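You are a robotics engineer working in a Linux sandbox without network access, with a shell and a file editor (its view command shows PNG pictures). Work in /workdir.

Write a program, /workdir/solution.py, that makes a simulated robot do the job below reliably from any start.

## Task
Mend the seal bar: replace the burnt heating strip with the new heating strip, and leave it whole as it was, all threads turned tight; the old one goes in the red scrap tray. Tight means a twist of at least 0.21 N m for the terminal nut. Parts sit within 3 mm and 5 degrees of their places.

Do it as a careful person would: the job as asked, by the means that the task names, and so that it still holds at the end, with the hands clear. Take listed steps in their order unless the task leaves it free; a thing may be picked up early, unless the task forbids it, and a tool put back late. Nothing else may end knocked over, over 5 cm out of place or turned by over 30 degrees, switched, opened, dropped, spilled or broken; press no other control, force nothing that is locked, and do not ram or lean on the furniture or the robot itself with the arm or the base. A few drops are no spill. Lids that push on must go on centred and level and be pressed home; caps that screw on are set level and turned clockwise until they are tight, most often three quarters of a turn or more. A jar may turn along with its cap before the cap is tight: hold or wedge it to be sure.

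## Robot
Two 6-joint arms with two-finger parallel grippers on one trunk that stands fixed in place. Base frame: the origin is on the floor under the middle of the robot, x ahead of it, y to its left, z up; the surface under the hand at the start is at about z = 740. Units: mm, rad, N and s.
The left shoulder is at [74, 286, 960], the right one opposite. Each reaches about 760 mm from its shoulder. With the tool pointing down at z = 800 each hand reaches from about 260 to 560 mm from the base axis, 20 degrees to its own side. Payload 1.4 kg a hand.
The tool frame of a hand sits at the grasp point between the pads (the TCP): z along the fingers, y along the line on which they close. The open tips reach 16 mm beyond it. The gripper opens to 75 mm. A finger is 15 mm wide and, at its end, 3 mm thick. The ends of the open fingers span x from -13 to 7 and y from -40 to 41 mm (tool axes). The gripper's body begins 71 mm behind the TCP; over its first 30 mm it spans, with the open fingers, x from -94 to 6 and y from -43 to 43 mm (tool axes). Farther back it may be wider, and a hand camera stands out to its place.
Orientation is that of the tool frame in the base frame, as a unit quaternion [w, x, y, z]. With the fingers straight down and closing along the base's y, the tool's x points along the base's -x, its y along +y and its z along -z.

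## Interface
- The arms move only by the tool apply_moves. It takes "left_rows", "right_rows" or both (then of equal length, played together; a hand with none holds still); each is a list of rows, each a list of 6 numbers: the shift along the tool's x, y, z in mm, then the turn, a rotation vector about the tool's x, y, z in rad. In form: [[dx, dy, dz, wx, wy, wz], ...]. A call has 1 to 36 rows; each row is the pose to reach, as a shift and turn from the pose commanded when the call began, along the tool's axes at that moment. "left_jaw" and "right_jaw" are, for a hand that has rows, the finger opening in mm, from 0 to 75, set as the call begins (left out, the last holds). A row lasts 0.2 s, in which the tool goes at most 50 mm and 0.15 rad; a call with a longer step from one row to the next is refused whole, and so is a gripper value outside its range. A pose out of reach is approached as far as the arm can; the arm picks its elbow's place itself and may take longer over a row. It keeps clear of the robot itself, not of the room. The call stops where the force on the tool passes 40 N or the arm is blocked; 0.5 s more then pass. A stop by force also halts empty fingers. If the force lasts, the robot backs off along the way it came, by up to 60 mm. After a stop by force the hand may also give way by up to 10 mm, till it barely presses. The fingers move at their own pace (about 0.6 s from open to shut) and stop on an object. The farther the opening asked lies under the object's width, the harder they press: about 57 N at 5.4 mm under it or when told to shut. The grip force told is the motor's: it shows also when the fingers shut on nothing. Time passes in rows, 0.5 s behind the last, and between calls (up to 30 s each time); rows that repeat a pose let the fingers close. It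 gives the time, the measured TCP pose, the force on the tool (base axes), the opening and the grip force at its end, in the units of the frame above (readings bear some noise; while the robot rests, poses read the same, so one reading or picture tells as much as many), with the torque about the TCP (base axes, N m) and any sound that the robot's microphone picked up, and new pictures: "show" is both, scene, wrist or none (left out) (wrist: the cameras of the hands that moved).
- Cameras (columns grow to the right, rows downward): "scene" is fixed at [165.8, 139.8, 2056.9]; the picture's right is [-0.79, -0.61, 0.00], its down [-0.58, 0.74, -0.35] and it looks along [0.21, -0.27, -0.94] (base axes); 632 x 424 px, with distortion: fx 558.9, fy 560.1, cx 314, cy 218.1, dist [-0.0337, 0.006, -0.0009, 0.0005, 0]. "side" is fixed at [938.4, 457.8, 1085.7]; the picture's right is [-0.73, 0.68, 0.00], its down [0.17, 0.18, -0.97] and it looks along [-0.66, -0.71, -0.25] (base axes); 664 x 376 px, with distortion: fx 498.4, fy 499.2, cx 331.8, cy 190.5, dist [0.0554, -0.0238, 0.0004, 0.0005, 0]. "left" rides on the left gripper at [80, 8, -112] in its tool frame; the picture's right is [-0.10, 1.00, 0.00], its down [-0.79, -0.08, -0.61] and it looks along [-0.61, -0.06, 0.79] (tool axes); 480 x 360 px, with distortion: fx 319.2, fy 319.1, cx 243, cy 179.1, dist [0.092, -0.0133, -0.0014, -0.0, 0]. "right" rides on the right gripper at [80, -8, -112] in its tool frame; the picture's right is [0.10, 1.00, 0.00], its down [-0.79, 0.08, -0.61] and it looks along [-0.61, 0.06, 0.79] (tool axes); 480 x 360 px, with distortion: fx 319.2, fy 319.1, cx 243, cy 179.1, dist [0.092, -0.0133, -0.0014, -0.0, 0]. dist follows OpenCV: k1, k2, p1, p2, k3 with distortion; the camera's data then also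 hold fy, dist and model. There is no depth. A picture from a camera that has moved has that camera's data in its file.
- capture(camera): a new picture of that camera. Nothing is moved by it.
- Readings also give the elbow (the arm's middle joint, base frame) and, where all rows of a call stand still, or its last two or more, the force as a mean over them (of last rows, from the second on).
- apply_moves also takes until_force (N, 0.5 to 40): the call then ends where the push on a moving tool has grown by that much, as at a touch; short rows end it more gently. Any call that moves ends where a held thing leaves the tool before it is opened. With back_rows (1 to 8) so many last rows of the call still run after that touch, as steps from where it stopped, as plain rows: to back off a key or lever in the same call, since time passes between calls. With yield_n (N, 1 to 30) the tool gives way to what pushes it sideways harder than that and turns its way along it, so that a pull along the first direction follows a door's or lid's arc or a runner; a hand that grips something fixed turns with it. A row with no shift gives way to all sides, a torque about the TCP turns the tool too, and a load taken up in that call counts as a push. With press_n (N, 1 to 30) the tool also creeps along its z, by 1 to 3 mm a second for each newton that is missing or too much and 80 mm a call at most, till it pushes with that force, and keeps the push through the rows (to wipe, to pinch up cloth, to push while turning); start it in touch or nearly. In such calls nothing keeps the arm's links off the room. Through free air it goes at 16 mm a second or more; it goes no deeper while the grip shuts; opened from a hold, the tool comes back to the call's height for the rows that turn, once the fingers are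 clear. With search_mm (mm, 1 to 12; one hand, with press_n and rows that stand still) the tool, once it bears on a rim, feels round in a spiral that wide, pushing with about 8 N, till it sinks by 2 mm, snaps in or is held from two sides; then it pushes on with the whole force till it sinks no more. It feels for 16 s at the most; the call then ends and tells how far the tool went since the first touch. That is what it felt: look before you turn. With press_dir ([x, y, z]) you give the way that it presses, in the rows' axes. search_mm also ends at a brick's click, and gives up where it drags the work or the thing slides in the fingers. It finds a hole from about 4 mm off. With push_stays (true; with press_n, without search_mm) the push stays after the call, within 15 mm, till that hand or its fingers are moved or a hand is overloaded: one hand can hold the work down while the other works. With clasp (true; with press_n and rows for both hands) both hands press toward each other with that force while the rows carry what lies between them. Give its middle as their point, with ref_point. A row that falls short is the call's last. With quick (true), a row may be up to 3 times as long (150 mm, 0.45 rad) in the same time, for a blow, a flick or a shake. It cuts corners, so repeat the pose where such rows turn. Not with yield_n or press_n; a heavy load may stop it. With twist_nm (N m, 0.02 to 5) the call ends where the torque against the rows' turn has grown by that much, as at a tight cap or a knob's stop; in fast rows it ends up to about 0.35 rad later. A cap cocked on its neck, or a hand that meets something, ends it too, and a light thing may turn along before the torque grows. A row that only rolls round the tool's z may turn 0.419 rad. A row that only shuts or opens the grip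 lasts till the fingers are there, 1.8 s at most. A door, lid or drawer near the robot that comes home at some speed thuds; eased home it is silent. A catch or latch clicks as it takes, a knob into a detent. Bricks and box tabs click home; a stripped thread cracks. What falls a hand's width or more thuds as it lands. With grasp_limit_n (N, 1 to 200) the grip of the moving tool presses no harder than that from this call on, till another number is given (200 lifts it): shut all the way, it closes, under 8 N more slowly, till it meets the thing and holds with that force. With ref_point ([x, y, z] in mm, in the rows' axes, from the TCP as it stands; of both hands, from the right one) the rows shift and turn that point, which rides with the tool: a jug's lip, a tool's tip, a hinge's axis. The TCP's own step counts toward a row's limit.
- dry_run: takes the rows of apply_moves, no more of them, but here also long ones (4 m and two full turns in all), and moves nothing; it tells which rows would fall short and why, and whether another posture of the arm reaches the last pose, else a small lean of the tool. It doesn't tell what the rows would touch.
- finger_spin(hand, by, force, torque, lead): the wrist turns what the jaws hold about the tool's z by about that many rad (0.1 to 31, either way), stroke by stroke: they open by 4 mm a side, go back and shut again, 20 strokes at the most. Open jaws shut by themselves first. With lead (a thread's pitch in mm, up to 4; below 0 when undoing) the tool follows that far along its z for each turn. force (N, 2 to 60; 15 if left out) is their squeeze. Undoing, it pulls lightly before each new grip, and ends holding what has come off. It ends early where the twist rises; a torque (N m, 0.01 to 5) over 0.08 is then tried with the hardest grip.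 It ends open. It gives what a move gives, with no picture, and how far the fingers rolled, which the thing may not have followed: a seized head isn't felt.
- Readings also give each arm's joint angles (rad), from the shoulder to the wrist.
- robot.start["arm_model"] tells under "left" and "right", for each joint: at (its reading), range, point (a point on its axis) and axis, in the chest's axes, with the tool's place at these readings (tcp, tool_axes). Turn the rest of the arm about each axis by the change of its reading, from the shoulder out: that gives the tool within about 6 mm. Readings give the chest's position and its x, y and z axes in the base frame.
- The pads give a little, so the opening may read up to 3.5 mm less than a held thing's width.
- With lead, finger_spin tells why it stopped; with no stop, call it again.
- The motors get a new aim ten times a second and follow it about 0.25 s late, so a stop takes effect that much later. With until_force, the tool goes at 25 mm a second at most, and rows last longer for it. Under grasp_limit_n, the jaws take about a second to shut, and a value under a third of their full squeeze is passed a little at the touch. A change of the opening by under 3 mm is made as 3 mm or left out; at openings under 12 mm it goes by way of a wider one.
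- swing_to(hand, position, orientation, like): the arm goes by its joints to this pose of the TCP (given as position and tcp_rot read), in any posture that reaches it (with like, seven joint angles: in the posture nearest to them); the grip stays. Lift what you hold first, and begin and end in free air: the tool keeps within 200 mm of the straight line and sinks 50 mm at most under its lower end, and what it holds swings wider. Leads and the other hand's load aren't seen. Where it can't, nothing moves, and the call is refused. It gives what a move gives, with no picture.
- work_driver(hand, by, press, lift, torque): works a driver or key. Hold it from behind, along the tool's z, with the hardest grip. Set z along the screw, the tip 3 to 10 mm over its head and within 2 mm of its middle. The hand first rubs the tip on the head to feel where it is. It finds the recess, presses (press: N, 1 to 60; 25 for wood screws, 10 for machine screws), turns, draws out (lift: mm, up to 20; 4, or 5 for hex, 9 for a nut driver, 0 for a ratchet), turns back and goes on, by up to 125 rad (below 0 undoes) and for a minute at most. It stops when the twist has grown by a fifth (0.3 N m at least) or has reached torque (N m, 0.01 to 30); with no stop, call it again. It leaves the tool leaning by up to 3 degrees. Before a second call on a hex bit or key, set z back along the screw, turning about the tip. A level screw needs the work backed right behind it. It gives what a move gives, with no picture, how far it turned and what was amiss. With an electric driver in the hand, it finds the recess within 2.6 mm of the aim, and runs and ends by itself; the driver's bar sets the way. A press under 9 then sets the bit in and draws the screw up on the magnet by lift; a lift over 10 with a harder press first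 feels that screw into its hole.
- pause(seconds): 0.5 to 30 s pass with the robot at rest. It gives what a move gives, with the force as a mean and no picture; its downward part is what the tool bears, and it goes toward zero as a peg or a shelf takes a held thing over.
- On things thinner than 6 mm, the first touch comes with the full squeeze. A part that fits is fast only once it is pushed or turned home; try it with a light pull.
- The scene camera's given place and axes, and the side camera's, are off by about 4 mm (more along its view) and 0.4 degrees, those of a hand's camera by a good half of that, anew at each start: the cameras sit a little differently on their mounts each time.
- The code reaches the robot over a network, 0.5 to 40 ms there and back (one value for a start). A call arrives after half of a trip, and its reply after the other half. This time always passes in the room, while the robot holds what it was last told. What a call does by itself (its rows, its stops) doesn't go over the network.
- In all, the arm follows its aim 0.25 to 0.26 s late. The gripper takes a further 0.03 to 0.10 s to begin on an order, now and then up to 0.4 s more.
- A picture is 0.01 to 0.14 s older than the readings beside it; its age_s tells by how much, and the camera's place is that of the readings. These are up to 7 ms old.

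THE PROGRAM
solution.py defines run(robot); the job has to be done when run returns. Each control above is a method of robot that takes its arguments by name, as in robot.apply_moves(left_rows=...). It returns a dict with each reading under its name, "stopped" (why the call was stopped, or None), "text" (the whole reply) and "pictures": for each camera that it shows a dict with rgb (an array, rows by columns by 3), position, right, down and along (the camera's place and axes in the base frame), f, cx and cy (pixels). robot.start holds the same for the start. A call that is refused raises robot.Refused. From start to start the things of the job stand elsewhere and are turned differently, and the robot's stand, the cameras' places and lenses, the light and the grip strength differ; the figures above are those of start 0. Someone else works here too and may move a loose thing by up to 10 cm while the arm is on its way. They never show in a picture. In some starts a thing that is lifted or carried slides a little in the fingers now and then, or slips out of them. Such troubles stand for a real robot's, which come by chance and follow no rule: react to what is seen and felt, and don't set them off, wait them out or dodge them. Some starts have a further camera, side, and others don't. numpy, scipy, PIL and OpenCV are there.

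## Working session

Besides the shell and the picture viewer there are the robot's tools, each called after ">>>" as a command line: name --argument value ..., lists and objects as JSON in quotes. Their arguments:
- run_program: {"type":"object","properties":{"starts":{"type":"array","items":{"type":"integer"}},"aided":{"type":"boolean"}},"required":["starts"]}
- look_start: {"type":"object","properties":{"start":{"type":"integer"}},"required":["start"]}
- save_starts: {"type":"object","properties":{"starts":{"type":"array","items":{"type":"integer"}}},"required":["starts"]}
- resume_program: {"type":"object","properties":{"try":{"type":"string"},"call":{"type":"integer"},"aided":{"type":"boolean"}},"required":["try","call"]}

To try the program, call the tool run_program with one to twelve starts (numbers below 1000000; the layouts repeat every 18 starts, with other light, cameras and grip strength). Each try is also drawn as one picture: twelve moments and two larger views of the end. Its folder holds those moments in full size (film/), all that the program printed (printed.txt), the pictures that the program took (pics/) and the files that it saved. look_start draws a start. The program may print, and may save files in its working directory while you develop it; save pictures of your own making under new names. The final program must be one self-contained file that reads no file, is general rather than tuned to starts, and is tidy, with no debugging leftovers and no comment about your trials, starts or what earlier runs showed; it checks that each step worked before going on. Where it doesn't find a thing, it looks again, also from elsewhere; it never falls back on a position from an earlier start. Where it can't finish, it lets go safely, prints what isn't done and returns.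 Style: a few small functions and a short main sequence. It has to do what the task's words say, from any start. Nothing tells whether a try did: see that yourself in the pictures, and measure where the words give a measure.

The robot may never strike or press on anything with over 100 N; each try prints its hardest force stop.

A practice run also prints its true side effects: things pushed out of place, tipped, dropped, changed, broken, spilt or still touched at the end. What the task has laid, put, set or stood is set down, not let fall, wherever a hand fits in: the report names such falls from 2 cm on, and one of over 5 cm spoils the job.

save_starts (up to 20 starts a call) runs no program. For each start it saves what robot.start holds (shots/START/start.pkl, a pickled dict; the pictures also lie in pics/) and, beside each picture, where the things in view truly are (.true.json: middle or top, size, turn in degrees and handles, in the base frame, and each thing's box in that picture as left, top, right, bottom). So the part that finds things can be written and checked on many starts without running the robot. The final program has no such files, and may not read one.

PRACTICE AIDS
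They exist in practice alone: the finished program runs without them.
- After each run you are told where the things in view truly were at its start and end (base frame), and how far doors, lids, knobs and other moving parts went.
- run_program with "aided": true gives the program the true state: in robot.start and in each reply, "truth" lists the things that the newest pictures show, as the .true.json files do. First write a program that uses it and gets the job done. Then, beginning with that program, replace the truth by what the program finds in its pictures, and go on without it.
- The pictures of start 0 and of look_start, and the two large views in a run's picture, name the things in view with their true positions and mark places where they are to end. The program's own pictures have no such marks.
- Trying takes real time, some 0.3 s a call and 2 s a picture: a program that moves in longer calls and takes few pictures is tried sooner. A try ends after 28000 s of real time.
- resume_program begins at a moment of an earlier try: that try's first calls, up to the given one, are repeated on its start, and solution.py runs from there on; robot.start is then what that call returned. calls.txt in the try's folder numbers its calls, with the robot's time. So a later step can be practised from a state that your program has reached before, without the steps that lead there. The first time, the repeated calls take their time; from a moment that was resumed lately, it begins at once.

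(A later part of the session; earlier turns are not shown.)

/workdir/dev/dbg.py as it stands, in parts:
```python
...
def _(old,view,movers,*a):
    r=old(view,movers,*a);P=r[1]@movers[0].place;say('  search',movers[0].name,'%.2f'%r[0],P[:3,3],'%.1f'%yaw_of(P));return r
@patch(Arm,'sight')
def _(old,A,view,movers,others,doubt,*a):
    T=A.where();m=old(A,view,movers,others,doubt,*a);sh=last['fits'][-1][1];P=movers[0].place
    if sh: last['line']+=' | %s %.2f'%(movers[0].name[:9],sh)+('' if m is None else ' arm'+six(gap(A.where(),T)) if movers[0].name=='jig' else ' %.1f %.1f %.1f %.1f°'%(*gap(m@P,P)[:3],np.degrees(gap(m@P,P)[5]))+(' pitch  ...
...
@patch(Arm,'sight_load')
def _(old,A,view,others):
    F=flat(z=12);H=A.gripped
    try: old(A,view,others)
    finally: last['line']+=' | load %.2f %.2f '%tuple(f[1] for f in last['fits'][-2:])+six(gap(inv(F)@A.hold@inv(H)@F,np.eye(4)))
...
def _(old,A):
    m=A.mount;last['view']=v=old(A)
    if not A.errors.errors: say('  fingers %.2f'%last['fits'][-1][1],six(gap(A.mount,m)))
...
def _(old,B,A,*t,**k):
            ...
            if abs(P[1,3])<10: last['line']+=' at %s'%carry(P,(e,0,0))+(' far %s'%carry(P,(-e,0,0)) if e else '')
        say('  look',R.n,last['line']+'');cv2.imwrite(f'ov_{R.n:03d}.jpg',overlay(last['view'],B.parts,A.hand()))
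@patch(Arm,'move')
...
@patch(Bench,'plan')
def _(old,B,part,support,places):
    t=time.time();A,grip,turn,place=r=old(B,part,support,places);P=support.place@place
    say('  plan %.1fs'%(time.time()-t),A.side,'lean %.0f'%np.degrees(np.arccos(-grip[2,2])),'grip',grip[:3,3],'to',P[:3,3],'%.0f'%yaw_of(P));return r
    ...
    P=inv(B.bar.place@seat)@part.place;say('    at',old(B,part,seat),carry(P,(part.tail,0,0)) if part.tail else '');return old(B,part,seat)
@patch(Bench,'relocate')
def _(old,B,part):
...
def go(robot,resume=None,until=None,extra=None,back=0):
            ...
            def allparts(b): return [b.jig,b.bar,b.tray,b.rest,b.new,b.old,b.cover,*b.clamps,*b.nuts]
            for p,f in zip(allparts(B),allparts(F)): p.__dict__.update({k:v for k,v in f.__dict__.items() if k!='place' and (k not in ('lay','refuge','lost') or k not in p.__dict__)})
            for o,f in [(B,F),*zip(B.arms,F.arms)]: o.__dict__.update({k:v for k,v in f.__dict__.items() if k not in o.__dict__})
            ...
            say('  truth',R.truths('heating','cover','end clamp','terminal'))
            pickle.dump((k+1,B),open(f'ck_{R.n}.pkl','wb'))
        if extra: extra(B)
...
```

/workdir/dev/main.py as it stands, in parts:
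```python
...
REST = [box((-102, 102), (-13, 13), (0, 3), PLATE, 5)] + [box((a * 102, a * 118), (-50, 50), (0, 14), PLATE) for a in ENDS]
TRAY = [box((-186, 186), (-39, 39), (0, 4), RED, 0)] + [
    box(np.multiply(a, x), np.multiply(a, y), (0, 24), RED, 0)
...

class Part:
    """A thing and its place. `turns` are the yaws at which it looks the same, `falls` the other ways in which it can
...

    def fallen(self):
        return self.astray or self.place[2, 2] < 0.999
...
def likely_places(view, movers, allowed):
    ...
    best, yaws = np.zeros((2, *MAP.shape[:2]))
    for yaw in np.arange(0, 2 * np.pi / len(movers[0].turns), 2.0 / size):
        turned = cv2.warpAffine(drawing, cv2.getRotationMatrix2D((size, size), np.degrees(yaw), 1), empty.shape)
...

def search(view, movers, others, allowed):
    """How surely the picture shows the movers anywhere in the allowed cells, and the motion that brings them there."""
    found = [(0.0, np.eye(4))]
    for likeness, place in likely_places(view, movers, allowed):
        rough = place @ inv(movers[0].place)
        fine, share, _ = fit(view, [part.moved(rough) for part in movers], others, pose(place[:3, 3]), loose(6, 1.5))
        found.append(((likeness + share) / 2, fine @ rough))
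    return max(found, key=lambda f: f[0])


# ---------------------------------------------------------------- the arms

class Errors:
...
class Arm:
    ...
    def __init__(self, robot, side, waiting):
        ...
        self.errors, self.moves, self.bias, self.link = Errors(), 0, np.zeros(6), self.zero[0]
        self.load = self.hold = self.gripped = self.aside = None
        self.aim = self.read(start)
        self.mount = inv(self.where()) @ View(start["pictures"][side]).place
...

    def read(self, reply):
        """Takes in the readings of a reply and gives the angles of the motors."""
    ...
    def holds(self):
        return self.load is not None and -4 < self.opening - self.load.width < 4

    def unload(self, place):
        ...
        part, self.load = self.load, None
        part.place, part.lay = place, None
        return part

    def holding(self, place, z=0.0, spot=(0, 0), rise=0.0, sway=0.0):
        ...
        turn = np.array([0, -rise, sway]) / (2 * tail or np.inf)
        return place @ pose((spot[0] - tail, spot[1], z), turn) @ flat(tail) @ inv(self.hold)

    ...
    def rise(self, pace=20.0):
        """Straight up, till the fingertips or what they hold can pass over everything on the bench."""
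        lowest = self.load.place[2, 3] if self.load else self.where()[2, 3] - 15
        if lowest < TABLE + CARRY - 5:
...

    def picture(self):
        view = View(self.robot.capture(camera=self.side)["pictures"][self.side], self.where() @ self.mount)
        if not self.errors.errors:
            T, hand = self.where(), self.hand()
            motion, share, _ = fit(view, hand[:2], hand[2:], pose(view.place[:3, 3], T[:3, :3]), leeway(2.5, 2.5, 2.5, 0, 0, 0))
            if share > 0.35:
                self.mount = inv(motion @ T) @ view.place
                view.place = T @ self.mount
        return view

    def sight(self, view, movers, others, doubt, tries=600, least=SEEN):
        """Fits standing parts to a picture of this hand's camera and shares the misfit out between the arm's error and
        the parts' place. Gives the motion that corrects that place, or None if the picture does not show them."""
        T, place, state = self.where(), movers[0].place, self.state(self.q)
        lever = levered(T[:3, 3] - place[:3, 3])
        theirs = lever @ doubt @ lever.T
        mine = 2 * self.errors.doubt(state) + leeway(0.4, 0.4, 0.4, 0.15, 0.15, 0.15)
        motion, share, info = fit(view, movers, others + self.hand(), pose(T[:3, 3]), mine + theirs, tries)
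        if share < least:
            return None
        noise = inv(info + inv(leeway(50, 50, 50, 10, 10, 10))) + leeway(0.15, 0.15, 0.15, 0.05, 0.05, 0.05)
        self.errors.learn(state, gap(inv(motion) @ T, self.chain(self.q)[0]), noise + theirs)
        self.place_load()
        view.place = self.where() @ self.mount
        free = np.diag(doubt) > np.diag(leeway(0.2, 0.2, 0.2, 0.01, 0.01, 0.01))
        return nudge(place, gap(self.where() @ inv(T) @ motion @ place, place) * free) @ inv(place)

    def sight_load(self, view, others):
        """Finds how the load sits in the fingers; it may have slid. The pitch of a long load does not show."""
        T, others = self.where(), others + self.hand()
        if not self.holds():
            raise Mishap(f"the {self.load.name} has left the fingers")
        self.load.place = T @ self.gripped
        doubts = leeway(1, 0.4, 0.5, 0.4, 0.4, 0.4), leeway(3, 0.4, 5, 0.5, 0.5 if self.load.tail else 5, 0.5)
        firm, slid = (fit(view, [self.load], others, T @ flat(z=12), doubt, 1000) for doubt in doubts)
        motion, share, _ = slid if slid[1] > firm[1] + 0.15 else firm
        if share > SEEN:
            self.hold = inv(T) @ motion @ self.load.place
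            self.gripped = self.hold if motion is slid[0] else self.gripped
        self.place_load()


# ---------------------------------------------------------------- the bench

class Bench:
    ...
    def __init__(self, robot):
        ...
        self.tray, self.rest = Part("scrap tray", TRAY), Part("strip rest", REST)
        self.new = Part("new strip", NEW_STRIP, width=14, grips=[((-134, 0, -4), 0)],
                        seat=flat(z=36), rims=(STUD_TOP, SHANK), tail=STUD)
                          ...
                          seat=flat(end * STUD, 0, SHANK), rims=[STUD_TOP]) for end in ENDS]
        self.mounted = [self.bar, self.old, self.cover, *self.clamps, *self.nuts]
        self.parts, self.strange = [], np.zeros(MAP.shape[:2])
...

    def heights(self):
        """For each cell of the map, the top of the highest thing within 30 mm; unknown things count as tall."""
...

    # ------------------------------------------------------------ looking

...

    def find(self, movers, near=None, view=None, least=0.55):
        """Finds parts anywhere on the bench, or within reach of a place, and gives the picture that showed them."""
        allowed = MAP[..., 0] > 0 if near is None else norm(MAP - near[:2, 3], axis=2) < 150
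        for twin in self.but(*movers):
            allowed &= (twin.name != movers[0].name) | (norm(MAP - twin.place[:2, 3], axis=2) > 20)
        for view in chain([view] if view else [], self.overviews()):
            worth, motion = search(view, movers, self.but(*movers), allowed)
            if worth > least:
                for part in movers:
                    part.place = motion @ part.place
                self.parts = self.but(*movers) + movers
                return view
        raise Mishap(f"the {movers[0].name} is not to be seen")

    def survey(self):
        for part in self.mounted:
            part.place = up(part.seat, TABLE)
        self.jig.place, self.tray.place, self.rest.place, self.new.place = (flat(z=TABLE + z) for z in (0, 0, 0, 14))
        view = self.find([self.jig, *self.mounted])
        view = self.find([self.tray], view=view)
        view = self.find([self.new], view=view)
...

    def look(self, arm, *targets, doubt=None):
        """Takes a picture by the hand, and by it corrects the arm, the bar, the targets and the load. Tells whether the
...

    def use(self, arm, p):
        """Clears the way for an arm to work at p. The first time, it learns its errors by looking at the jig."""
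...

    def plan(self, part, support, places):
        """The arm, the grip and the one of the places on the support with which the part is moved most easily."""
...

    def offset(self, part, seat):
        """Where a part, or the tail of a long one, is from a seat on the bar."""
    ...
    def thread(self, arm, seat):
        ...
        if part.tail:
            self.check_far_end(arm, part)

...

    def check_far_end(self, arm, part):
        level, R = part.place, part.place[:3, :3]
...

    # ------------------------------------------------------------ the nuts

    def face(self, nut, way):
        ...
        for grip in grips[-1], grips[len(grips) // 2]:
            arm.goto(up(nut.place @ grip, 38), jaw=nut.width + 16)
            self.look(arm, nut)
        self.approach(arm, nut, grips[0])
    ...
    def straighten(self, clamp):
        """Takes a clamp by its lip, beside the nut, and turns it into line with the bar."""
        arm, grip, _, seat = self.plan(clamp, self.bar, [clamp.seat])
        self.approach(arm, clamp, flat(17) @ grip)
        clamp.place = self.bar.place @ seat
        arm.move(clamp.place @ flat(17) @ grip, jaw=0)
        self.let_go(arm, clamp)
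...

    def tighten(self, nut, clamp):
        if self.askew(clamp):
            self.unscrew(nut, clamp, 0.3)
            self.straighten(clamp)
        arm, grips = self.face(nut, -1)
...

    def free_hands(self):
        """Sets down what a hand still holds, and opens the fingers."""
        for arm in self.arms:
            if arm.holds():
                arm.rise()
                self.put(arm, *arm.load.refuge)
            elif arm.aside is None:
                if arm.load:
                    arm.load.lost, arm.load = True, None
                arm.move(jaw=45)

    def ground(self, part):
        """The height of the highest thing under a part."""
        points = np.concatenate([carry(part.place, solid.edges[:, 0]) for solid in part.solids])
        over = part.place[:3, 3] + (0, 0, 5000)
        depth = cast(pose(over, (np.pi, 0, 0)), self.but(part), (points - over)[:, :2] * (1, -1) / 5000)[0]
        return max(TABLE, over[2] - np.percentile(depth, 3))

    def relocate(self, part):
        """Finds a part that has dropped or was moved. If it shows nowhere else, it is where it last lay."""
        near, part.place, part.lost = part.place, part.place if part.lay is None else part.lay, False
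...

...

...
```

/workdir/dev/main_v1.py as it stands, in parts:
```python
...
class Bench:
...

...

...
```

```bash
cd /workdir/dev; cat > e2.py <<'X'
from ed import *
between('TRAY = [','class Part:','''TRAY = [box((-186, 186), (-39, 39), (0, 4), RED, 0)] + [    # only the outside of its rim shows as an edge
    box(np.multiply(a, x), np.multiply(a, y), z, RED, spacing) for a in ENDS for x, y, z, spacing in (
        ((-186, 186), (35, 41.5), (0, 24), 0), ((-176, 176), (41, 41.8), (22, 24), 5),
        ((183, 189), (-38, 38), (0, 24), 0), ((188.5, 189.3), (-28, 28), (22, 24), 3))]


''')
sub('''    for yaw in np.arange(0, 2 * np.pi / len(movers[0].turns), 2.0 / size):''','''    for yaw in np.arange(-np.pi / len(movers[0].turns), np.pi / len(movers[0].turns), 2.0 / size):''')
between('def search(','# ---------------------------------------------------------------- the arms','''def search(view, movers, others, allowed):
    """Motions that bring the movers to where the picture seems to show them, each with how surely it does."""
    for likeness, place in likely_places(view, movers, allowed):
        if movers[0].grips:    # a loose part may lie on top of something
            ray = carry(inv(view.place), place[:3, 3])
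            place[:3, 3] = carry(view.place, ray * min(1, cast(view.place, others, ray[None, :2] / ray[2])[0][0] / ray[2]))
        rough = place @ inv(movers[0].place)
        fine, share, _ = fit(view, [part.moved(rough) for part in movers], others, pose(place[:3, 3]), loose(6, 1.5))
        yield (likeness + share) / 2, fine @ rough


''')
sub('''        self.load = self.hold = self.gripped = self.aside = None
''','''        self.load = self.width = self.hold = self.gripped = self.aside = self.view = None
''')
sub('''    def read(self, reply):''','''    def effort(self, T, heights):
        """The strain of working at a pose and of hovering over it."""
        strain = self.strain(T, heights)
        return strain if strain == np.inf else strain + 0.3 * min(15, self.strain(up(T, TABLE + CARRY + 25 - T[2, 3]), heights))

    def read(self, reply):''')
sub('''-4 < self.opening - self.load.width < 4''','''abs(self.opening - self.width) < 4''')
sub('''        part.place, part.lay = place, None
''','''        part.place, part.astray = place, False
''')
sub('''        return place @ pose((spot[0] - tail, spot[1], z), turn) @ flat(tail) @ inv(self.hold)''',
'''        return up(place, z) @ pose((spot[0] - tail, spot[1], 0), turn) @ flat(tail) @ inv(self.hold)''')
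sub('''        lowest = self.load.place[2, 3] if self.load else self.where()[2, 3] - 15''','''        lowest = self.load.corners()[:, 2].min() if self.load else self.where()[2, 3] - 15''')
between('    def picture(self):','# ---------------------------------------------------------------- the bench','''    def picture(self):
        """Takes a picture by the hand's camera. The fingertips in the first one tell how the camera sits."""
        self.view = View(self.robot.capture(camera=self.side)["pictures"][self.side], self.where() @ self.mount)
        if not self.errors.errors:
            T, hand = self.where(), self.hand()
            frame = pose(self.view.place[:3, 3], T[:3, :3])
            motion, share, _ = fit(self.view, hand[:2], hand[2:], frame, leeway(2.5, 2.5, 2.5, 0, 0, 0))
            if share > 0.35:
                self.mount = inv(motion @ T) @ self.view.place
                self.view.place = T @ self.mount

    def sight(self, movers, others, doubt, tries=600, least=SEEN):
        """Fits standing parts to the last picture and shares the misfit out between the arm's error and the parts'
        place. Gives the motion that corrects that place, or None if the picture does not show them."""
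        T, place, state = self.where(), movers[0].place, self.state(self.q)
        lever = levered(T[:3, 3] - place[:3, 3])
        theirs = lever @ doubt @ lever.T
        mine = 2 * self.errors.doubt(state) + leeway(0.4, 0.4, 0.4, 0.15, 0.15, 0.15)
        motion, share, info = fit(self.view, movers, others + self.hand(), pose(T[:3, 3]), mine + theirs, tries)
        if share < least:
            return None
        noise = inv(info + inv(leeway(50, 50, 50, 10, 10, 10))) + leeway(0.15, 0.15, 0.15, 0.05, 0.05, 0.05)
        self.errors.learn(state, gap(inv(motion) @ T, self.chain(self.q)[0]), noise + theirs)
        self.place_load()
        self.view.place = self.where() @ self.mount
        free = np.diag(doubt) > np.diag(leeway(0.2, 0.2, 0.2, 0.01, 0.01, 0.01))
        return nudge(place, gap(self.where() @ inv(T) @ motion @ place, place) * free) @ inv(place)

    def sight_load(self, others):
        """Finds how the load sits in the fingers; it may have slid. The pitch of a long load does not show."""
        T, others = self.where(), others + self.hand()
        if not self.holds():
            raise Mishap(f"the {self.load.name} has left the fingers")
        self.load.place = T @ self.gripped
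        doubts = leeway(1, 0.4, 0.5, 0.4, 0.4, 0.4), leeway(3, 0.4, 5, 0.5, 0.5 if self.load.tail else 5, 0.5)
        firm, slid = (fit(self.view, [self.load], others, T @ flat(z=12), doubt, 1000) for doubt in doubts)
        motion, share, _ = slid if slid[1] > firm[1] + 0.15 else firm
        if share > SEEN:
            self.hold = inv(T) @ motion @ self.load.place
            self.gripped = self.hold if motion is slid[0] else self.gripped
        self.place_load()


''')
between('        self.new = Part(','        self.mounted = [self.bar','''        self.new = Part("new strip", NEW_STRIP, span=(338, 14), grips=[((-134, 0, -4), 0)],
                        seat=flat(z=36), rims=(STUD_TOP, SHANK), tail=STUD)
        self.old = Part("burnt strip", OLD_STRIP, span=(338, 14), grips=[((x, 0, -3), 0) for x in (-40, 40, 100)],
                        seat=flat(z=36), tail=STUD)
        self.cover = Part("cover", COVER, falls=[(90, 0), (-90, 0), (180, 0)], span=(288, 22), grips=[((-120, 0, 4), 0)],
                          core=(0, 0, 8), seat=flat(z=27), rims=[40], tail=144)
        self.clamps = [Part("end clamp", CLAMP, turns=1, falls=[(90, 0), (-90, 0), (180, 0), (0, -90)], span=(39, 26),
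                            grips=[((2, 0, 4), 0), ((2, 0, 4), np.pi)], core=(6.5, 0, 7),
                            seat=flat(end * STUD, 0, 40, np.pi * (end > 0)), rims=(STUD_TOP, SHANK)) for end in ENDS]
        self.nuts = [Part("terminal nut", NUT, turns=12, falls=[(0, 35), (0, 90), (0, 180)], span=(28, 28),
                          grips=[((0, 0, 6.5), 0)], core=(0, 0, 10.5),
                          seat=flat(end * STUD, 0, SHANK), rims=[STUD_TOP]) for end in ENDS]
''')
between('    def heights(self):','    # ------------------------------------------------------------ looking','''    def heights(self, *ignored):
        """For each cell of the map, the top of the highest thing within 30 mm; unknown things count as tall."""
        top = TABLE + 100.0 * self.strange
        for part in self.but(*ignored):
            for solid in part.solids:
                corners, inside = carry(part.place, solid.corners), np.zeros(top.shape, np.uint8)
                cv2.fillConvexPoly(inside, cv2.convexHull(np.int32([cell_of(c)[::-1] for c in corners])), 1)
                top = np.maximum(top, inside * corners[:, 2].max())
        return cv2.dilate(top, cv2.getStructuringElement(cv2.MORPH_ELLIPSE, (2 * int(30 / CELL) + 1,) * 2))

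    def tops(self, points, ignored):
        """The height of whatever stands at each of the points."""
        depth = cast(pose((0, 0, TABLE + 5e4), (np.pi, 0, 0)), self.but(ignored), points[:, :2] * (1, -1) / 5e4)[0]
        return TABLE + np.maximum(0, 5e4 - depth)

    def spots(self, part):
        """The places at which a part can lie on a free patch of the bench."""
        room = distance_transform_edt(self.heights(part) == TABLE) * CELL > (3 if part.tail else 14)
        spots = [flat(*p, TABLE, k * np.pi / 8) for p in MAP[::10, ::10][room[::10, ::10]] for k in range(16)]
        line = np.outer(np.linspace(-part.tail, part.tail, 7 if part.tail else 1), (1, 0, 0))
        return [spot for spot in spots if all(room[cell_of(p)] for p in carry(spot, line))]

''')
between('    def find(self','    def survey(self','''    def find(self, movers, near=None, view=None, least=0.55):
        """Finds parts anywhere on the bench, or within reach of a place, and gives the picture that showed them.
        A lost part has to bear a closer look."""
        first, places, others = movers[0], [part.place for part in movers], self.but(*movers)
        allowed = MAP[..., 0] > 0 if near is None else norm(MAP - near[:2, 3], axis=2) < 150
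        for view in chain([view] if view else [], self.overviews()):
            for worth, motion in sorted(search(view, movers, others, allowed), key=lambda found: -found[0]):
                twins = [p for p in others if p.name == first.name and norm((motion @ places[0] - p.place)[:2, 3]) < 20]
                if worth > least and not twins:
                    with suppress(Mishap):
                        for part in movers:
                            part.place = motion @ part.place
                        if first.lost:
                            self.examine(first)
                        self.parts = others + movers
                        return view
                    first.place, first.lost = places[0], True
        raise Mishap(f"the {first.name} is not to be seen")

''')
between('    def look(self','    def use(self','''    def look(self, arm, *targets):
        """Takes a picture by the hand, and by it corrects the arm, the bar, the targets and the load. Tells whether the
        bar was seen clearly."""
        arm.picture()
        mounted, tries = [part for part in self.mounted if part.tail or part not in targets], 600 if arm.errors.errors else 4000
        clear = arm.sight([self.jig, *mounted], self.but(self.jig, *mounted), loose(0, 0), tries, CLEAR) is not None
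        if not arm.errors.errors:
            raise Mishap(f"the {arm.side} hand does not see the jig")
        if clear:
            centred = self.jig.place @ inv(self.bar.place)    # the bar has a little play in its jig
            motion = arm.sight([part.moved(centred) for part in mounted], self.but(*mounted), loose(0.8, 0.3), 0, CLEAR)
            for part in self.mounted if motion is not None else []:
                part.place = motion @ centred @ part.place
        for part in targets:
            swivels = (0, -0.35, 0.35, -0.7, 0.7) if part in self.clamps and part in self.mounted else ()
            self.pin(arm, part, self.doubt(part), [self.bar.place @ part.seat @ flat(yaw=yaw) for yaw in swivels])
        if arm.load:
            arm.sight_load(self.but(arm.load))
        return clear

    def doubt(self, part, mm=4):
        if part in self.mounted and part in self.nuts:
            return leeway(0.5, 0.5, 2, 0, 0, 0)
        if part.astray:
            axes = block_diag(np.eye(3), part.place[:3, :3])
            return axes @ leeway(mm, mm, mm / 2, 8, *((3, 1.5) if part.tail else (8, 8))) @ axes.T
        return loose(1.5 if part in self.mounted else mm, 10 if part in self.clamps + self.nuts else 0.7)

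    def pin(self, arm, part, doubt, guesses=(), least=SEEN):
        """Corrects the place of a part by the hand's last picture, starting from the best of the guesses, if any."""
        others = self.but(part) + arm.hand()
        part.place = max(guesses, default=part.place,
                         key=lambda T: fit(arm.view, [Part(part.name, part.solids, T)], others, pose(T[:3, 3]), doubt)[1])
        motion = arm.sight([part], self.but(part), doubt, 600, least)
        part.lost = motion is None
        if part.lost:
            raise Mishap(f"the {part.name} is not seen at its place")
        part.place = motion @ part.place

    def peer(self, part, points):
        """Looks from some way off at one of some points of a part, at a small part from its side. Gives the arm."""
        def cost(arm, T):
            endwise = 0 if part.tail else 1 - abs(T[:3, 1] @ part.place[:3, 0])
            return arm.strain(T, heights) + endwise + 0.6 * (arm.aside is not None)

        heights = self.heights()
        views = [(arm, pinch(p, arm.bearing(p) + h, lean) @ flat(30, 0, -100))
                 for arm, p, h, lean in product(self.arms, carry(part.place, points), np.linspace(-1.2, 1.2, 5), LEANS[:4])]
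        arm, T = min(views, key=lambda view: cost(*view))
        self.use(arm, T[:3, 3])
        arm.goto(T, jaw=45)
        self.look(arm)
        return arm

    def examine(self, part):
        """Finds how a part lies that may have fallen over or onto something."""
        for _ in range(2):
            arm = self.peer(part, [np.add(part.core, (0.85 * end * part.tail, 0, 0)) for end in ENDS])
            below = self.tops(carry(part.place, np.concatenate([solid.edges[:, 0] for solid in part.solids])), part)
            levels = np.unique(np.percentile(below, (10, 60, 97), method="nearest").round())
            middle = flat(*carry(part.place, part.core)[:2], 0, np.arctan2(*part.place[1::-1, 0]))
            ways = [middle @ flat(yaw=k * np.pi / 12) @ rest @ pose(-np.array(part.core))
                    for rest in part.rests for k in range(1 if part.tail else 24)]
            part.astray = levels.max() > TABLE
            self.pin(arm, part, self.doubt(part, 7), [part.resting(way, z) for way in ways for z in levels], CLEAR)

''')
sub('''    def fallen(self):''','''    def resting(self, place, level):
        """The place, raised or lowered till the part touches the level."""
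        return up(place, level - self.moved(place @ inv(self.place)).corners()[:, 2].min())

    def fallen(self):''')
between('    def plan(self','    def offset(self','''    def jammed(self, part, T):
        """Whether something stands where the open fingertips have to go to take the part."""
        tips = carry(T, [(x, side * (part.width(inv(part.place) @ T) / 2 + 7), 14) for x in (-7, 5) for side in ENDS])
        return (self.tops(tips, part) > np.maximum(tips[:, 2], part.corners()[:, 2].min()) + 2).any()

    def plan(self, part, places):
        """The arm, the grip, the turn of the part and the one of the places with which it is moved most easily."""
        heights, best = self.heights(part), (np.inf,)
        ways = sorted(((norm((place - part.place)[:2, 3]) / 1000, k) for k, place in enumerate(places)))
        for lean, arm, (point, heading) in product(LEANS, self.arms, part.grips):
            grip = pinch(point, heading, lean)
            cost, turn = min(((arm.effort(part.place @ t @ grip, heights), t) for t in part.turns), key=lambda c: c[0])
            cost += lean ** 2 + 0.1 * (arm.aside is not None) + 4 * self.jammed(part, part.place @ turn @ grip)
            for way, k in ways:
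                if cost + way >= best[0]:
                    break
                best = min(best, (cost + way + arm.effort(places[k] @ grip, heights), arm, grip, turn, k), key=lambda b: b[0])
        if best[0] == np.inf:
            raise Mishap(f"neither arm can move the {part.name}")
        return best[1:]

    def approach(self, arm, part, grip):
        """Brings the open fingers round the part, looking on the way."""
        self.use(arm, part.place[:3, 3])
        high, arm.width = up(part.place @ grip @ flat(z=-40), 20), part.width(grip)
        arm.goto(up(high, max(0, TABLE + CARRY + 15 - high[2, 3])), jaw=arm.width + 16)
        self.look(arm, part)
        arm.goto(up(part.place @ grip, 18), pace=20)
        self.look(arm, part)
        arm.goto(part.place @ grip, pace=6)

    def take(self, arm, part, grip):
        self.approach(arm, part, grip)
        arm.move(jaw=0)
        if not -4 < arm.opening - arm.width < 2:
            raise Mishap(f"the fingers missed the {part.name}")
        offset = gap(inv(arm.where()) @ part.place @ grip, np.eye(4)) * [1, 0, 1, 0, 1, 0]
        arm.hold = arm.gripped = nudge(np.eye(4), offset) @ inv(grip)
        arm.load, part.lay = part, part.place
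        self.mounted = [other for other in self.mounted if other is not part]
        arm.rise(pace=7)
        self.look(arm)

    def let_go(self, arm, part):
        """Opens the fingers and looks whether the part stays at its place, or how it has tipped."""
        arm.move(arm.where())
        arm.move(up(arm.where(), 25), pace=10, jaw=arm.width + 16)
        if part.fallen():
            self.examine(part)
        else:
            self.look(arm, part)

    def put(self, arm, support, place):
        """Sets the load down at a place on the support. What has to end under the beam is slid there, tail first."""
        def over(height, slid=1.0):
            goal = support.place @ place
            way = max(0, BEAM[0] + 15 - carry(goal, (-arm.load.tail, 0, 0))[0]) / max(goal[0, 0], 0.5)
            return arm.holding(goal, height, (way * (1 - slid), 0), 25 * (way > 0 and height > 10))

        arm.goto(over(CARRY - 5, 0))
        arm.goto(over(30, 0), pace=20)
        self.look(arm, *[support] * (support is self.tray))
        arm.goto(over(16, 0), over(16), pace=15)
        arm.move(over(10), over(-4), pace=5)
        self.let_go(arm, arm.unload(support.place @ place))

''')
between('    def check_far_end','    # ------------------------------------------------------------ the nuts','''    def check_far_end(self, part):
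        level, R = part.place, part.place[:3, :3]
        lever = levered(R[:, 0] * part.tail) @ block_diag(R, R)
        self.pin(self.peer(part, [(part.tail - 10, 0, 0)]), part, lever @ leeway(0.5, 0.5, 0.1, 0, 3, 1) @ lever.T)
        if 2 * part.tail * part.place[2, 0] > 9:
            raise Mishap(f"the far end of the {part.name} is not down")
        part.place = level

    def transfer(self, part, support, places):
        """Moves a part to one of the places on the support."""
        self.retrieve(part)
        arm, grip, turn, k = self.plan(part, [support.place @ place for place in places])
        part.place = part.place @ turn
        if support is not self.bar:
            part.refuge = support, places[k]
        elif part not in self.mounted:
            part.refuge = self.jig, inv(self.jig.place) @ part.place
        self.take(arm, part, grip)
        if support is self.bar:
            self.thread(arm, places[k])
        else:
            self.put(arm, support, places[k])

    def park(self, part):
        self.transfer(part, self.jig, [inv(self.jig.place) @ spot for spot in self.spots(part)])

    def scrapped(self):
        return not self.old.lost and (np.abs(carry(inv(self.tray.place), self.old.corners())) < (187, 39, 20)).all()

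    def scrap(self):
        if not self.scrapped():
            self.transfer(self.old, self.tray, [flat(z=5) @ turn for turn in self.old.turns])
        with suppress(Mishap):
            self.find([self.tray], self.tray.place)
        if not self.scrapped():
            raise Mishap("the burnt strip is not in the tray")

    def refit(self, part):
        self.transfer(part, self.bar, [part.seat @ turn for turn in part.turns])

''')
sub('self.check_far_end(arm, part)','self.check_far_end(part)')
sub('jaw=nut.width + 16)\n            self.look(arm, nut)','jaw=nut.span[1] + 16)\n            self.look(arm, nut)')
sub('nut.width','arm.width',9)
sub('''        arm, grip, _, seat = self.plan(clamp, self.bar, [clamp.seat])
''','''        arm, grip = self.plan(clamp, [self.bar.place @ clamp.seat])[:2]
''')
sub('''        clamp.place = self.bar.place @ seat
''','''        clamp.place = self.bar.place @ clamp.seat
''')
sub('''    def tighten(self, nut, clamp):
''','''    def tighten(self, nut, clamp):
        if nut.lost and self.offset(nut, nut.seat)[2] > NUT_TURNS - 1:
            self.refit(nut)
''')
sub('''    def resting(self''','''    def width(self, grip):
        return norm(self.span * grip[:2, 1])

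    def resting(self''')
between('    def free_hands(self','def steps_of','''    def free_hands(self):
        """Opens the fingers; what they still hold is set down first."""
        for arm in self.arms:
            if arm.holds():
                support, place = arm.load.refuge
                arm.rise()
                if support.lost:
                    arm.goto(arm.holding(arm.load.lay, TABLE + CARRY - arm.load.lay[2, 3]))
                    support.lost = False
                    self.find([support], support.place)
                self.put(arm, support, place)
            elif arm.aside is None:
                if arm.load:
                    arm.unload(arm.load.lay).lost = True
                arm.move(jaw=max(45, arm.opening))

    def retrieve(self, part):
        """Finds a part that has dropped or was moved, and stands it upright. If it shows nowhere, it is looked for at
        its last place again."""
        if part.lost:
            last, part.place = part.place, flat(z=TABLE)
            self.mounted = [other for other in self.mounted if other is not part]
            try:
                self.find([part], least=0.35)
            except Mishap:
                part.place, part.lost, part.astray = last, False, False
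        for _ in range(5):
            if part.fallen() and not part.tail:
                self.tumble(part)
        if part.place[2, 2] < 0.8:
            raise Mishap(f"the {part.name} lies the wrong way up")

    def tumble(self, part):
        """Moves a fallen part to a free spot, and on the way turns it as far towards upright as the hand can lean."""
        heights, spots, options = self.heights(part), self.spots(part), []
        sides = [(part.place @ flat(yaw=k * np.pi / 6))[:3, 1] for k in range(0, 12, 1 if part in self.nuts else 3)]
        for arm in self.arms:
            efforts = [sum(arm.effort(spot @ pinch((0, 0, 6), 0, t), heights) for t in TILTS[[0, -1]]) for spot in spots]
            for side, before in product([side for side in sides if abs(side[2]) < 0.4], TILTS):
                T = pinch(carry(part.place, part.core) - (0, 0, 4), np.arctan2(-side[0], side[1]), before)
                cost = 0.2 * min(efforts) + arm.effort(T, heights) + 4 * self.jammed(part, T) + 10 * abs(side[2])
                for after in TILTS:
                    goal = spots[np.argmin(efforts)] @ pinch((0, 0, 0), 0, after) @ inv(T) @ part.place
                    options.append((cost + 4 * np.arccos(np.clip(goal[2, 2], -1, 1)), arm, inv(part.place) @ T, goal))
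        cost, arm, grip, goal = min(options, key=lambda option: option[0])
        if cost == np.inf:
            raise Mishap(f"neither arm can pick up the {part.name}")
        part.refuge = self.jig, inv(self.jig.place) @ part.resting(goal, TABLE)
        self.take(arm, part, grip)
        self.put(arm, *part.refuge)

    def persist(self, step, *parts):
        """Does a step. After a mishap it frees the hands and starts the step over."""
        for attempt in range(ATTEMPTS):
            try:
                if attempt:
                    self.free_hands()
                for arm in self.arms if attempt == 2 else []:
                    arm.rise()
                    arm.errors = Errors()
                return step(*parts)
            except Mishap as mishap:
                print(mishap)
        raise Mishap(f"giving up after {ATTEMPTS} attempts")


''')
sub('("take off the cover", bench.park_cover)','("take off the cover", bench.park, bench.cover)')
save()
X
python3 e2.py; python3 - <<'X'
s=open('/workdir/dev/dbg.py').read()
def sub(a,b):
    global s
    assert a in s,a
    s=s.replace(a,b)
sub("""    r=old(view,movers,*a);P=r[1]@movers[0].place;say('  search',movers[0].name,'%.2f'%r[0],P[:3,3],'%.1f'%yaw_of(P));return r""",
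"""    rs=list(old(view,movers,*a));say('  search',movers[0].name,' | '.join('%.2f %s %.1f'%(w,(m@movers[0].place)[:3,3],yaw_of(m@movers[0].place)) for w,m in rs));return rs""")
sub("""def _(old,A,view,movers,others,doubt,*a):
    T=A.where();m=old(A,view,movers,others,doubt,*a)""","""def _(old,A,movers,others,doubt,*a):
    T=A.where();m=old(A,movers,others,doubt,*a)""")
sub("def _(old,A,view,others):","def _(old,A,others):");sub("old(A,view,others)","old(A,others)")
sub("""    m=A.mount;last['view']=v=old(A)""","""    m=A.mount;old(A);last['view']=v=A.view""")
sub("""        say('  look',R.n,last['line']+'');""","""        say('  look',R.n,last['line']+'');last['line']=None;""")
sub("""def _(old,B,part,support,places):
    t=time.time();A,grip,turn,place=r=old(B,part,support,places);P=support.place@place""","""def _(old,B,part,places):
    t=time.time();A,grip,turn,k=r=old(B,part,places);P=places[k]""")
i=s.index("@patch(Bench,'relocate')");j=s.index('def go(')
s=s[:i]+'''def lie(P): return '%s yaw %.0f z-axis %s'%(P[:3,3],yaw_of(P),np.round(P[:3,2]*100).astype(int))
@patch(Bench,'pin')
def _(old,B,A,part,*a):
    if last.get('line') is not None: return old(B,A,part,*a)
    last['line']='';n0=len(FITS);t=time.time()
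    try: return old(B,A,part,*a)
    finally:
        best={}
        for f in FITS[n0:-1]:
            P=f['movers'][0][1];k=(*np.round(P[2,:3],1).tolist(),);best[k]=max(best.get(k,0),f['result'][1])
        if len(FITS)>n0+10: del FITS[n0:-1]
        say('  pin',R.n,'%.0fs'%(time.time()-t),last['line'],lie(part.place),'astray'*int(part.astray),{k:round(float(v),2) for k,v in best.items()},R.truths(part.name[-3:]));last['line']=None
        cv2.imwrite(f'ov_{R.n:03d}.jpg',overlay(A.view,B.parts,A.hand()))
@patch(Bench,'take')
def _(old,B,A,part,grip):
    if part.fallen() and not part.tail:
        G=part.refuge[0].place@part.refuge[1];say('  tumble',A.side,'lean %.0f -> %.0f'%tuple(np.degrees(np.arcsin((P@grip)[2,0]*-1)) for P in (part.place,G)),'to',lie(G))
    return old(B,A,part,grip)
'''+s[j:]
sub("k not in ('lay','refuge','lost')","k not in ('lay','refuge','lost','astray')")
sub("pickle.dump((k+1,B),","for A in B.arms: A.view=None\n            pickle.dump((k+1,B),")
open('/workdir/dev/dbg.py','w').write(s)
X
cat > t31.py <<'X'
"offline: survey on the saved starts and plan every transfer"
import sys,json,glob
from multiprocessing import Pool
import cv2;cv2.setNumThreads(1)
from dbg import *
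import dbg,io
def one(n):
    dbg.OUT=io.StringIO()
    start=pickle.load(open(f'/workdir/shots/{n}/start.pkl','rb'))
    class Rb:
        Refused=KeyError
    Rb.start=start;dbg.R=type('L',(),dict(n=0))
    B=Bench(Rb);B.overviews=lambda:iter([View(start['pictures']['scene'])])
    out=f'{n}: '
    try: B.survey()
    except Mishap as e: return out+str(e)+dbg.OUT.getvalue()
    out+=' '.join(l.split()[2 if 'jig' in l else 3] for l in dbg.OUT.getvalue().splitlines() if 'search' in l)
    def move(part,places,tag):
        nonlocal out
        t=time.time()
        try: A,grip,turn,k=B.plan(part,places)
        except Mishap: out+=f' | {tag} NONE';return
        H=B.heights(part);c=A.effort(part.place@turn@grip,H),A.effort(places[k]@grip,H)
        out+=' | %s %s%.0f %.1f %.1f'%(tag,A.side[0],np.degrees(np.arccos(-grip[2,2])),*c)+(' %.0fs'%(time.time()-t))*(time.time()-t>3)
        part.place=places[k]
    for p in B.nuts+B.clamps+[B.cover]: move(p,B.spots(p),p.name.split()[-1][:2])
    H=B.heights();sp=B.spots(B.nuts[0])
    for A in B.arms:
        e=[sum(A.effort(s@pinch((0,0,6),0,t),H) for t in TILTS[[0,-1]]) for s in sp];s=sp[np.argmin(e)];out+=' T%s %.1f'%(A.side[0],min(e))
    im=np.uint8(np.clip((H-TABLE)*2.2+(H>TABLE)*40,0,255));im=cv2.cvtColor(im,cv2.COLOR_GRAY2BGR)
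    for p in B.parts:
        for so in p.solids: cv2.polylines(im,[cv2.convexHull(np.int32([cell_of(c)[::-1] for c in carry(p.place,so.corners)]))],True,(0,0,255) if p is B.cover else (0,255,0))
    cv2.imwrite(f'/tmp/h{n:02d}.png',im[::-1,::-1])
    move(B.old,[B.tray.place@flat(z=5)@t for t in B.old.turns],'old')
    for p in [B.new,B.cover]+B.clamps+B.nuts: move(p,[B.bar.place@p.seat@t for t in p.turns],p.name.split()[-1][:2])
    return out
if __name__=='__main__':
    with Pool(2) as p:
        for o in p.imap(one,[int(a) for a in sys.argv[1:]] or range(18)): print(o,flush=True)
X
time python3 t31.py
```

```text
0: the new strip is not to be seen  search jig 0.68 [ 434.2 -213.1  740. ] 44.8 | 0.49 [ 490.3 -157.5  740. ] 44.8 | 0.46 [ 506.4 -141.6  740. ] 44.7 | 0.51 [ 471.8 -175.9  740. ] 44.7
  search scrap tray 0.68 [372.4 -78.9 740. ] 41.1 | 0.67 [372.1 -79.3 740. ] 41.1 | 0.67 [372.6 -78.7 740. ] 41.1 | 0.55 [ 340.2 -107.   740. ] 41.1
  search new strip 0.38 [ 655.7 -286.9  754. ] -79.5 | 0.37 [ 793.8 -449.7  754. ] -1.5 | 0.40 [ 543.1 -518.5  754. ] 26.8 | 0.35 [ 805.1 -497.5  754. ] 18.8
  search new strip 0.38 [ 655.7 -286.9  754. ] -79.5 | 0.37 [ 793.8 -449.7  754. ] -1.5 | 0.40 [ 543.1 -518.5  754. ] 26.8 | 0.35 [ 805.1 -497.5  754. ] 18.8
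  MISHAP 0 the new strip is not to be seen find<survey

1: 0.70 0.66 0.69 0.77 | nu l30 0.0 0.0 | nu r22 0.0 0.0 | cl r38 0.1 0.1 | cl r0 0.0 0.1 | co r45 3.0 0.2 Tl inf Tr 6.7 | old r30 0.0 0.0 | st r0 3.1 0.0 | co r45 0.2 3.0 | cl r38 0.1 0.1 | cl r0 0.1 0.0 | nu l30 0.0 0.0 | nu r22 0.0 0.0
2: the jig is not to be seen  search jig 0.33 [ 790.9 -283.8  740. ] 1.3 | 0.32 [ 814.5 -277.1  740. ] 0.1 | 0.33 [ 758.7 -274.1  740. ] -1.2 | 0.33 [340.4 -60.9 740. ] 39.4
  MISHAP 0 the jig is not to be seen find<survey

3: the new strip is not to be seen  search jig 0.72 [ 362.2 -205.   740. ] 45.0 | 0.66 [ 362.4 -204.8  740. ] 44.9 | 0.52 [ 411.1 -156.2  740. ] 44.9 | 0.66 [ 362.  -205.2  740. ] 44.9
  search scrap tray 0.61 [ 288.1 -116.7  740. ] 37.4 | 0.60 [ 287.7 -117.   740. ] 37.4 | 0.57 [ 306.7 -102.5  740. ] 37.4 | 0.55 [ 194.9 -188.1  740. ] 37.4
  search new strip 0.39 [ 581.3 -228.7  754. ] -52.5 | 0.34 [ 590.8 -484.9  754. ] 56.2 | 0.37 [ 555.4 -253.5  754. ] -39.5 | 0.35 [ 816.2 -417.2  754. ] 20.1
  search new strip 0.39 [ 581.3 -228.7  754. ] -52.5 | 0.34 [ 590.8 -484.9  754. ] 56.2 | 0.37 [ 555.4 -253.5  754. ] -39.5 | 0.35 [ 816.2 -417.2  754. ] 20.1
  MISHAP 0 the new strip is not to be seen find<survey

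4: 0.78 0.69 0.74 0.52 | nu r22 0.0 0.0 | nu r22 0.0 0.0 | cl r30 0.0 0.0 | cl r0 0.0 3.2 | co r38 3.1 0.7 Tl 6.7 Tr inf | old r12 0.0 0.0 | st r0 3.1 0.0 | co r38 0.7 3.1 | cl r30 0.0 0.0 | cl r0 3.2 0.0 | nu r22 0.0 0.0 | nu r22 0.0 0.0
5: 0.73 0.61 0.74 0.84 | nu r0 0.0 0.0 | nu l0 0.0 0.0 | cl r22 0.1 0.0 | cl l0 0.3 0.0 | co l0 0.3 0.0 Tl 7.0 Tr 3.3 | old l12 0.1 0.1 | st r0 0.2 0.1 | co l0 0.0 0.3 | cl r22 0.0 0.1 | cl l0 0.0 0.3 | nu r0 0.0 0.0 | nu l0 0.0 0.0
6: 0.81 0.89 0.80 0.85 | nu r45 0.2 0.0 | nu r0 0.0 0.0 | cl r45 0.3 0.1 | cl r0 0.1 0.0 | co r0 0.0 0.0 Tl inf Tr 4.1 | old r38 0.0 0.2 | st r0 0.1 0.1 | co r0 0.0 0.0 | cl r45 0.1 0.3 | cl r0 0.0 0.1 | nu r45 0.0 0.2 | nu r0 0.0 0.0
7: 0.74 0.54 0.79 0.83 | nu r22 0.0 0.0 | nu r0 0.0 0.0 | cl r22 0.0 0.2 | cl r12 0.0 0.0 | co NONE Tl inf Tr 6.1 | old r0 0.0 0.0 | st r0 0.1 0.0 | co r0 0.0 0.0 | cl r22 0.2 0.0 | cl r12 0.0 0.0 | nu r22 0.0 0.0 | nu r0 0.0 0.0
8: the new strip is not to be seen  search jig 0.60 [434.5 -63.8 740. ] 45.0 | 0.32 [ 810.3 -190.   740. ] 0.1 | 0.32 [ 792.9 -189.3  740. ] 2.6 | 0.45 [468.6 -29.8 740. ] 45.0
  search scrap tray 0.65 [404.6  74.4 740. ] 42.2 | 0.64 [404.3  74.2 740. ] 42.2 | 0.64 [404.9  74.7 740. ] 42.2 | 0.52 [436.3 102.9 740. ] 42.4
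  search new strip 0.33 [ 722.2 -112.   754. ] -23.3 | 0.45 [ 771.1 -291.2  754. ] 46.2 | 0.35 [ 730.6 -233.1  754. ] 16.0 | 0.35 [ 680.1 -315.9  754. ] 60.1
  search new strip 0.33 [ 722.2 -112.   754. ] -23.3 | 0.45 [ 771.1 -291.2  754. ] 46.2 | 0.35 [ 730.6 -233.1  754. ] 16.0 | 0.35 [ 680.1 -315.9  754. ] 60.1
  MISHAP 0 the new strip is not to be seen find<survey

9: the strip rest is not to be seen  search jig 0.70 [ 361.1 -200.6  740. ] 44.5 | 0.59 [ 319.5 -241.4  740. ] 44.5 | 0.60 [ 338.9 -222.3  740. ] 44.5 | 0.55 [ 395.4 -167.   740. ] 44.4
  search scrap tray 0.62 [337.6 -41.3 740. ] 36.6 | 0.61 [337.3 -41.5 740. ] 36.6 | 0.61 [337.8 -41.2 740. ] 36.6 | 0.54 [302.4 -68.  740. ] 36.3
  search new strip 0.70 [ 495.3 -245.5  754. ] 43.7 | 0.59 [ 372.6 -212.8  783. ] 44.4 | 0.34 [ 713.  -347.8  754. ] 19.4 | 0.39 [ 640.3 -364.   754. ] 29.6
  search strip rest 0.54 [ 642.4 -264.4  740. ] 42.6 | 0.54 [ 624.8 -280.6  740. ] 42.6 | 0.53 [ 605.6 -298.4  740. ] 42.7 | 0.45 [ 630.7 -304.2  740. ] 26.1
  search strip rest 0.54 [ 642.4 -264.4  740. ] 42.6 | 0.54 [ 624.8 -280.6  740. ] 42.6 | 0.53 [ 605.6 -298.4  740. ] 42.7 | 0.45 [ 630.7 -304.2  740. ] 26.1
  MISHAP 0 the strip rest is not to be seen find<survey

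10: the scrap tray is not to be seen  search jig 0.70 [403.7 -41.6 740. ] -89.5 | 0.65 [403.8 -41.4 740. ] -89.5 | 0.53 [ 404.1 -105.9  740. ] -89.6 | 0.56 [403.9 -65.3 740. ] -89.6
  search scrap tray 0.50 [293.3 -80.  740. ] -91.8 | 0.51 [293.6 -60.5 740. ] 88.2 | 0.49 [294.3 -40.1 740. ] 88.3 | 0.51 [ 293.5 -104.1  740. ] -89.5
  search scrap tray 0.50 [293.3 -80.  740. ] -91.8 | 0.51 [293.6 -60.5 740. ] 88.2 | 0.49 [294.3 -40.1 740. ] 88.3 | 0.51 [ 293.5 -104.1  740. ] -89.5
  MISHAP 0 the scrap tray is not to be seen find<survey

11: the jig is not to be seen  search jig 0.31 [ 811.7 -202.1  740. ] 0.1 | 0.33 [ 776.1 -308.5  740. ] 41.3 | 0.31 [ 639.5 -313.9  740. ] 47.0 | 0.28 [ 715.4 -361.4  740. ] 82.4
  MISHAP 0 the jig is not to be seen find<survey

12: 0.81 0.61 0.80 0.83 | nu r12 0.0 0.1 | nu l12 0.2 0.0 | cl r12 0.3 0.0 | cl l22 0.3 0.0 | co r30 0.3 0.1 Tl 6.3 Tr 13.7 | old r45 0.4 0.1 | st l45 0.4 3.3 | co r30 0.1 0.3 | cl r12 0.0 0.3 | cl l22 0.0 0.3 | nu r12 0.1 0.0 | nu l12 0.0 0.2
13: the strip rest is not to be seen  search jig 0.81 [ 443.7 -129.7  740. ] 44.6 | 0.64 [ 464.9 -108.8  740. ] 44.7 | 0.73 [ 443.6 -129.8  740. ] 44.6 | 0.61 [481.9 -92.  740. ] 44.6
  search scrap tray 0.82 [ 319.4 -104.1  740. ] 48.5 | 0.82 [ 319.2 -104.3  740. ] 48.5 | 0.75 [335.9 -85.2 740. ] 48.5 | 0.76 [ 289.9 -137.4  740. ] 48.7
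  search new strip 0.41 [ 636.5 -165.8  754. ] -69.3 | 0.69 [ 461.  -137.3  783. ] 44.6 | 0.35 [ 716.  -470.9  754. ] -82.2 | 0.40 [ 576.8 -420.9  754. ] 42.5
  search strip rest 0.32 [ 598.9 -189.1  740. ] -16.1 | 0.47 [ 584.4 -108.5  740. ] -45.5 | 0.31 [ 592.7 -220.3  740. ] -18.7 | 0.28 [ 574.7 -187.6  740. ] -15.7
  search strip rest 0.32 [ 598.9 -189.1  740. ] -16.1 | 0.47 [ 584.4 -108.5  740. ] -45.5 | 0.31 [ 592.7 -220.3  740. ] -18.7 | 0.28 [ 574.7 -187.6  740. ] -15.7
  MISHAP 0 the strip rest is not to be seen find<survey

14: the new strip is not to be seen  search jig 0.64 [436.  -62.4 740. ] 44.9 | 0.36 [342.1 -58.  740. ] 39.2 | 0.33 [ 554.2 -349.5  740. ] 46.8 | 0.31 [ 539.5 -365.3  740. ] 48.8
  search scrap tray 0.77 [322.9 -18.5 740. ] 39.5 | 0.74 [298.6 -38.5 740. ] 39.5 | 0.76 [323.3 -18.2 740. ] 39.5 | 0.71 [281.8 -52.4 740. ] 39.5
  search new strip 0.43 [659.9 -80.4 754. ] -55.0 | 0.36 [ 621.9 -111.8  754. ] -43.9 | 0.39 [ 778.7 -324.7  754. ] 41.7 | 0.35 [ 769.4 -375.9  754. ] -79.1
  search new strip 0.43 [659.9 -80.4 754. ] -55.0 | 0.36 [ 621.9 -111.8  754. ] -43.9 | 0.39 [ 778.7 -324.7  754. ] 41.7 | 0.35 [ 769.4 -375.9  754. ] -79.1
  MISHAP 0 the new strip is not to be seen find<survey

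15: 0.74 0.84 0.81 0.83 | nu r38 0.0 0.1 | nu r0 0.0 0.0 | cl r38 0.0 0.0 | cl r0 0.1 0.0 | co r0 0.1 0.0 Tl inf Tr 3.5 | old r12 0.1 0.0 | st r0 0.2 0.1 | co r0 0.0 0.1 | cl r38 0.0 0.0 | cl r0 0.0 0.1 | nu r38 0.0 0.0 | nu r0 0.0 0.0
16: the new strip is not to be seen  search jig 0.74 [ 370. -213.  740.] 44.6 | 0.62 [ 411.8 -171.8  740. ] 44.6 | 0.71 [ 369.9 -213.1  740. ] 44.6 | 0.58 [ 430.3 -153.6  740. ] 44.5
  search scrap tray 0.81 [362.8 -67.6 740. ] 42.8 | 0.80 [362.7 -67.7 740. ] 42.8 | 0.80 [362.9 -67.5 740. ] 42.8 | 0.68 [330.5 -97.5 740. ] 42.8
  search new strip 0.35 [ 511.7 -292.9  754. ] -58.1 | 0.34 [ 495.8 -304.5  754. ] -50.8 | 0.36 [ 558.2 -288.5  754. ] 72.7 | 0.35 [ 588.1 -585.7  754. ] 87.4
  search new strip 0.35 [ 511.7 -292.9  754. ] -58.1 | 0.34 [ 495.8 -304.5  754. ] -50.8 | 0.36 [ 558.2 -288.5  754. ] 72.7 | 0.35 [ 588.1 -585.7  754. ] 87.4
  MISHAP 0 the new strip is not to be seen find<survey

17: the strip rest is not to be seen  search jig 0.75 [ 362.1 -122.2  740. ] 44.3 | 0.60 [ 339.5 -144.3  740. ] 44.4 | 0.70 [ 362.3 -121.9  740. ] 44.3 | 0.57 [397.2 -87.9 740. ] 44.3
  search scrap tray 0.89 [305.4 -16.9 740. ] 48.1 | 0.87 [305.3 -17.1 740. ] 48.1 | 0.87 [305.5 -16.8 740. ] 48.1 | 0.77 [272.2 -54.  740. ] 48.1
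  search new strip 0.38 [ 768.4 -228.6  754. ] 2.8 | 0.57 [ 372.9 -134.6  783. ] 44.3 | 0.36 [ 634.6 -352.4  754. ] 60.1 | 0.34 [ 592.  -113.8  754. ] -40.0
  search strip rest 0.54 [ 406.  -208.1  740. ] 42.6 | 0.28 [ 483.5 -224.4  740. ] -87.9 | 0.40 [ 479.9 -139.2  740. ] -45.2 | 0.27 [ 519.1 -173.3  740. ] 3.2
  search strip rest 0.54 [ 406.  -208.1  740. ] 42.6 | 0.28 [ 483.5 -224.4  740. ] -87.9 | 0.40 [ 479.9 -139.2  740. ] -45.2 | 0.27 [ 519.1 -173.3  740. ] 3.2
  MISHAP 0 the strip rest is not to be seen find<survey

real	2m6.138s
user	4m5.506s
sys	0m1.701s
```

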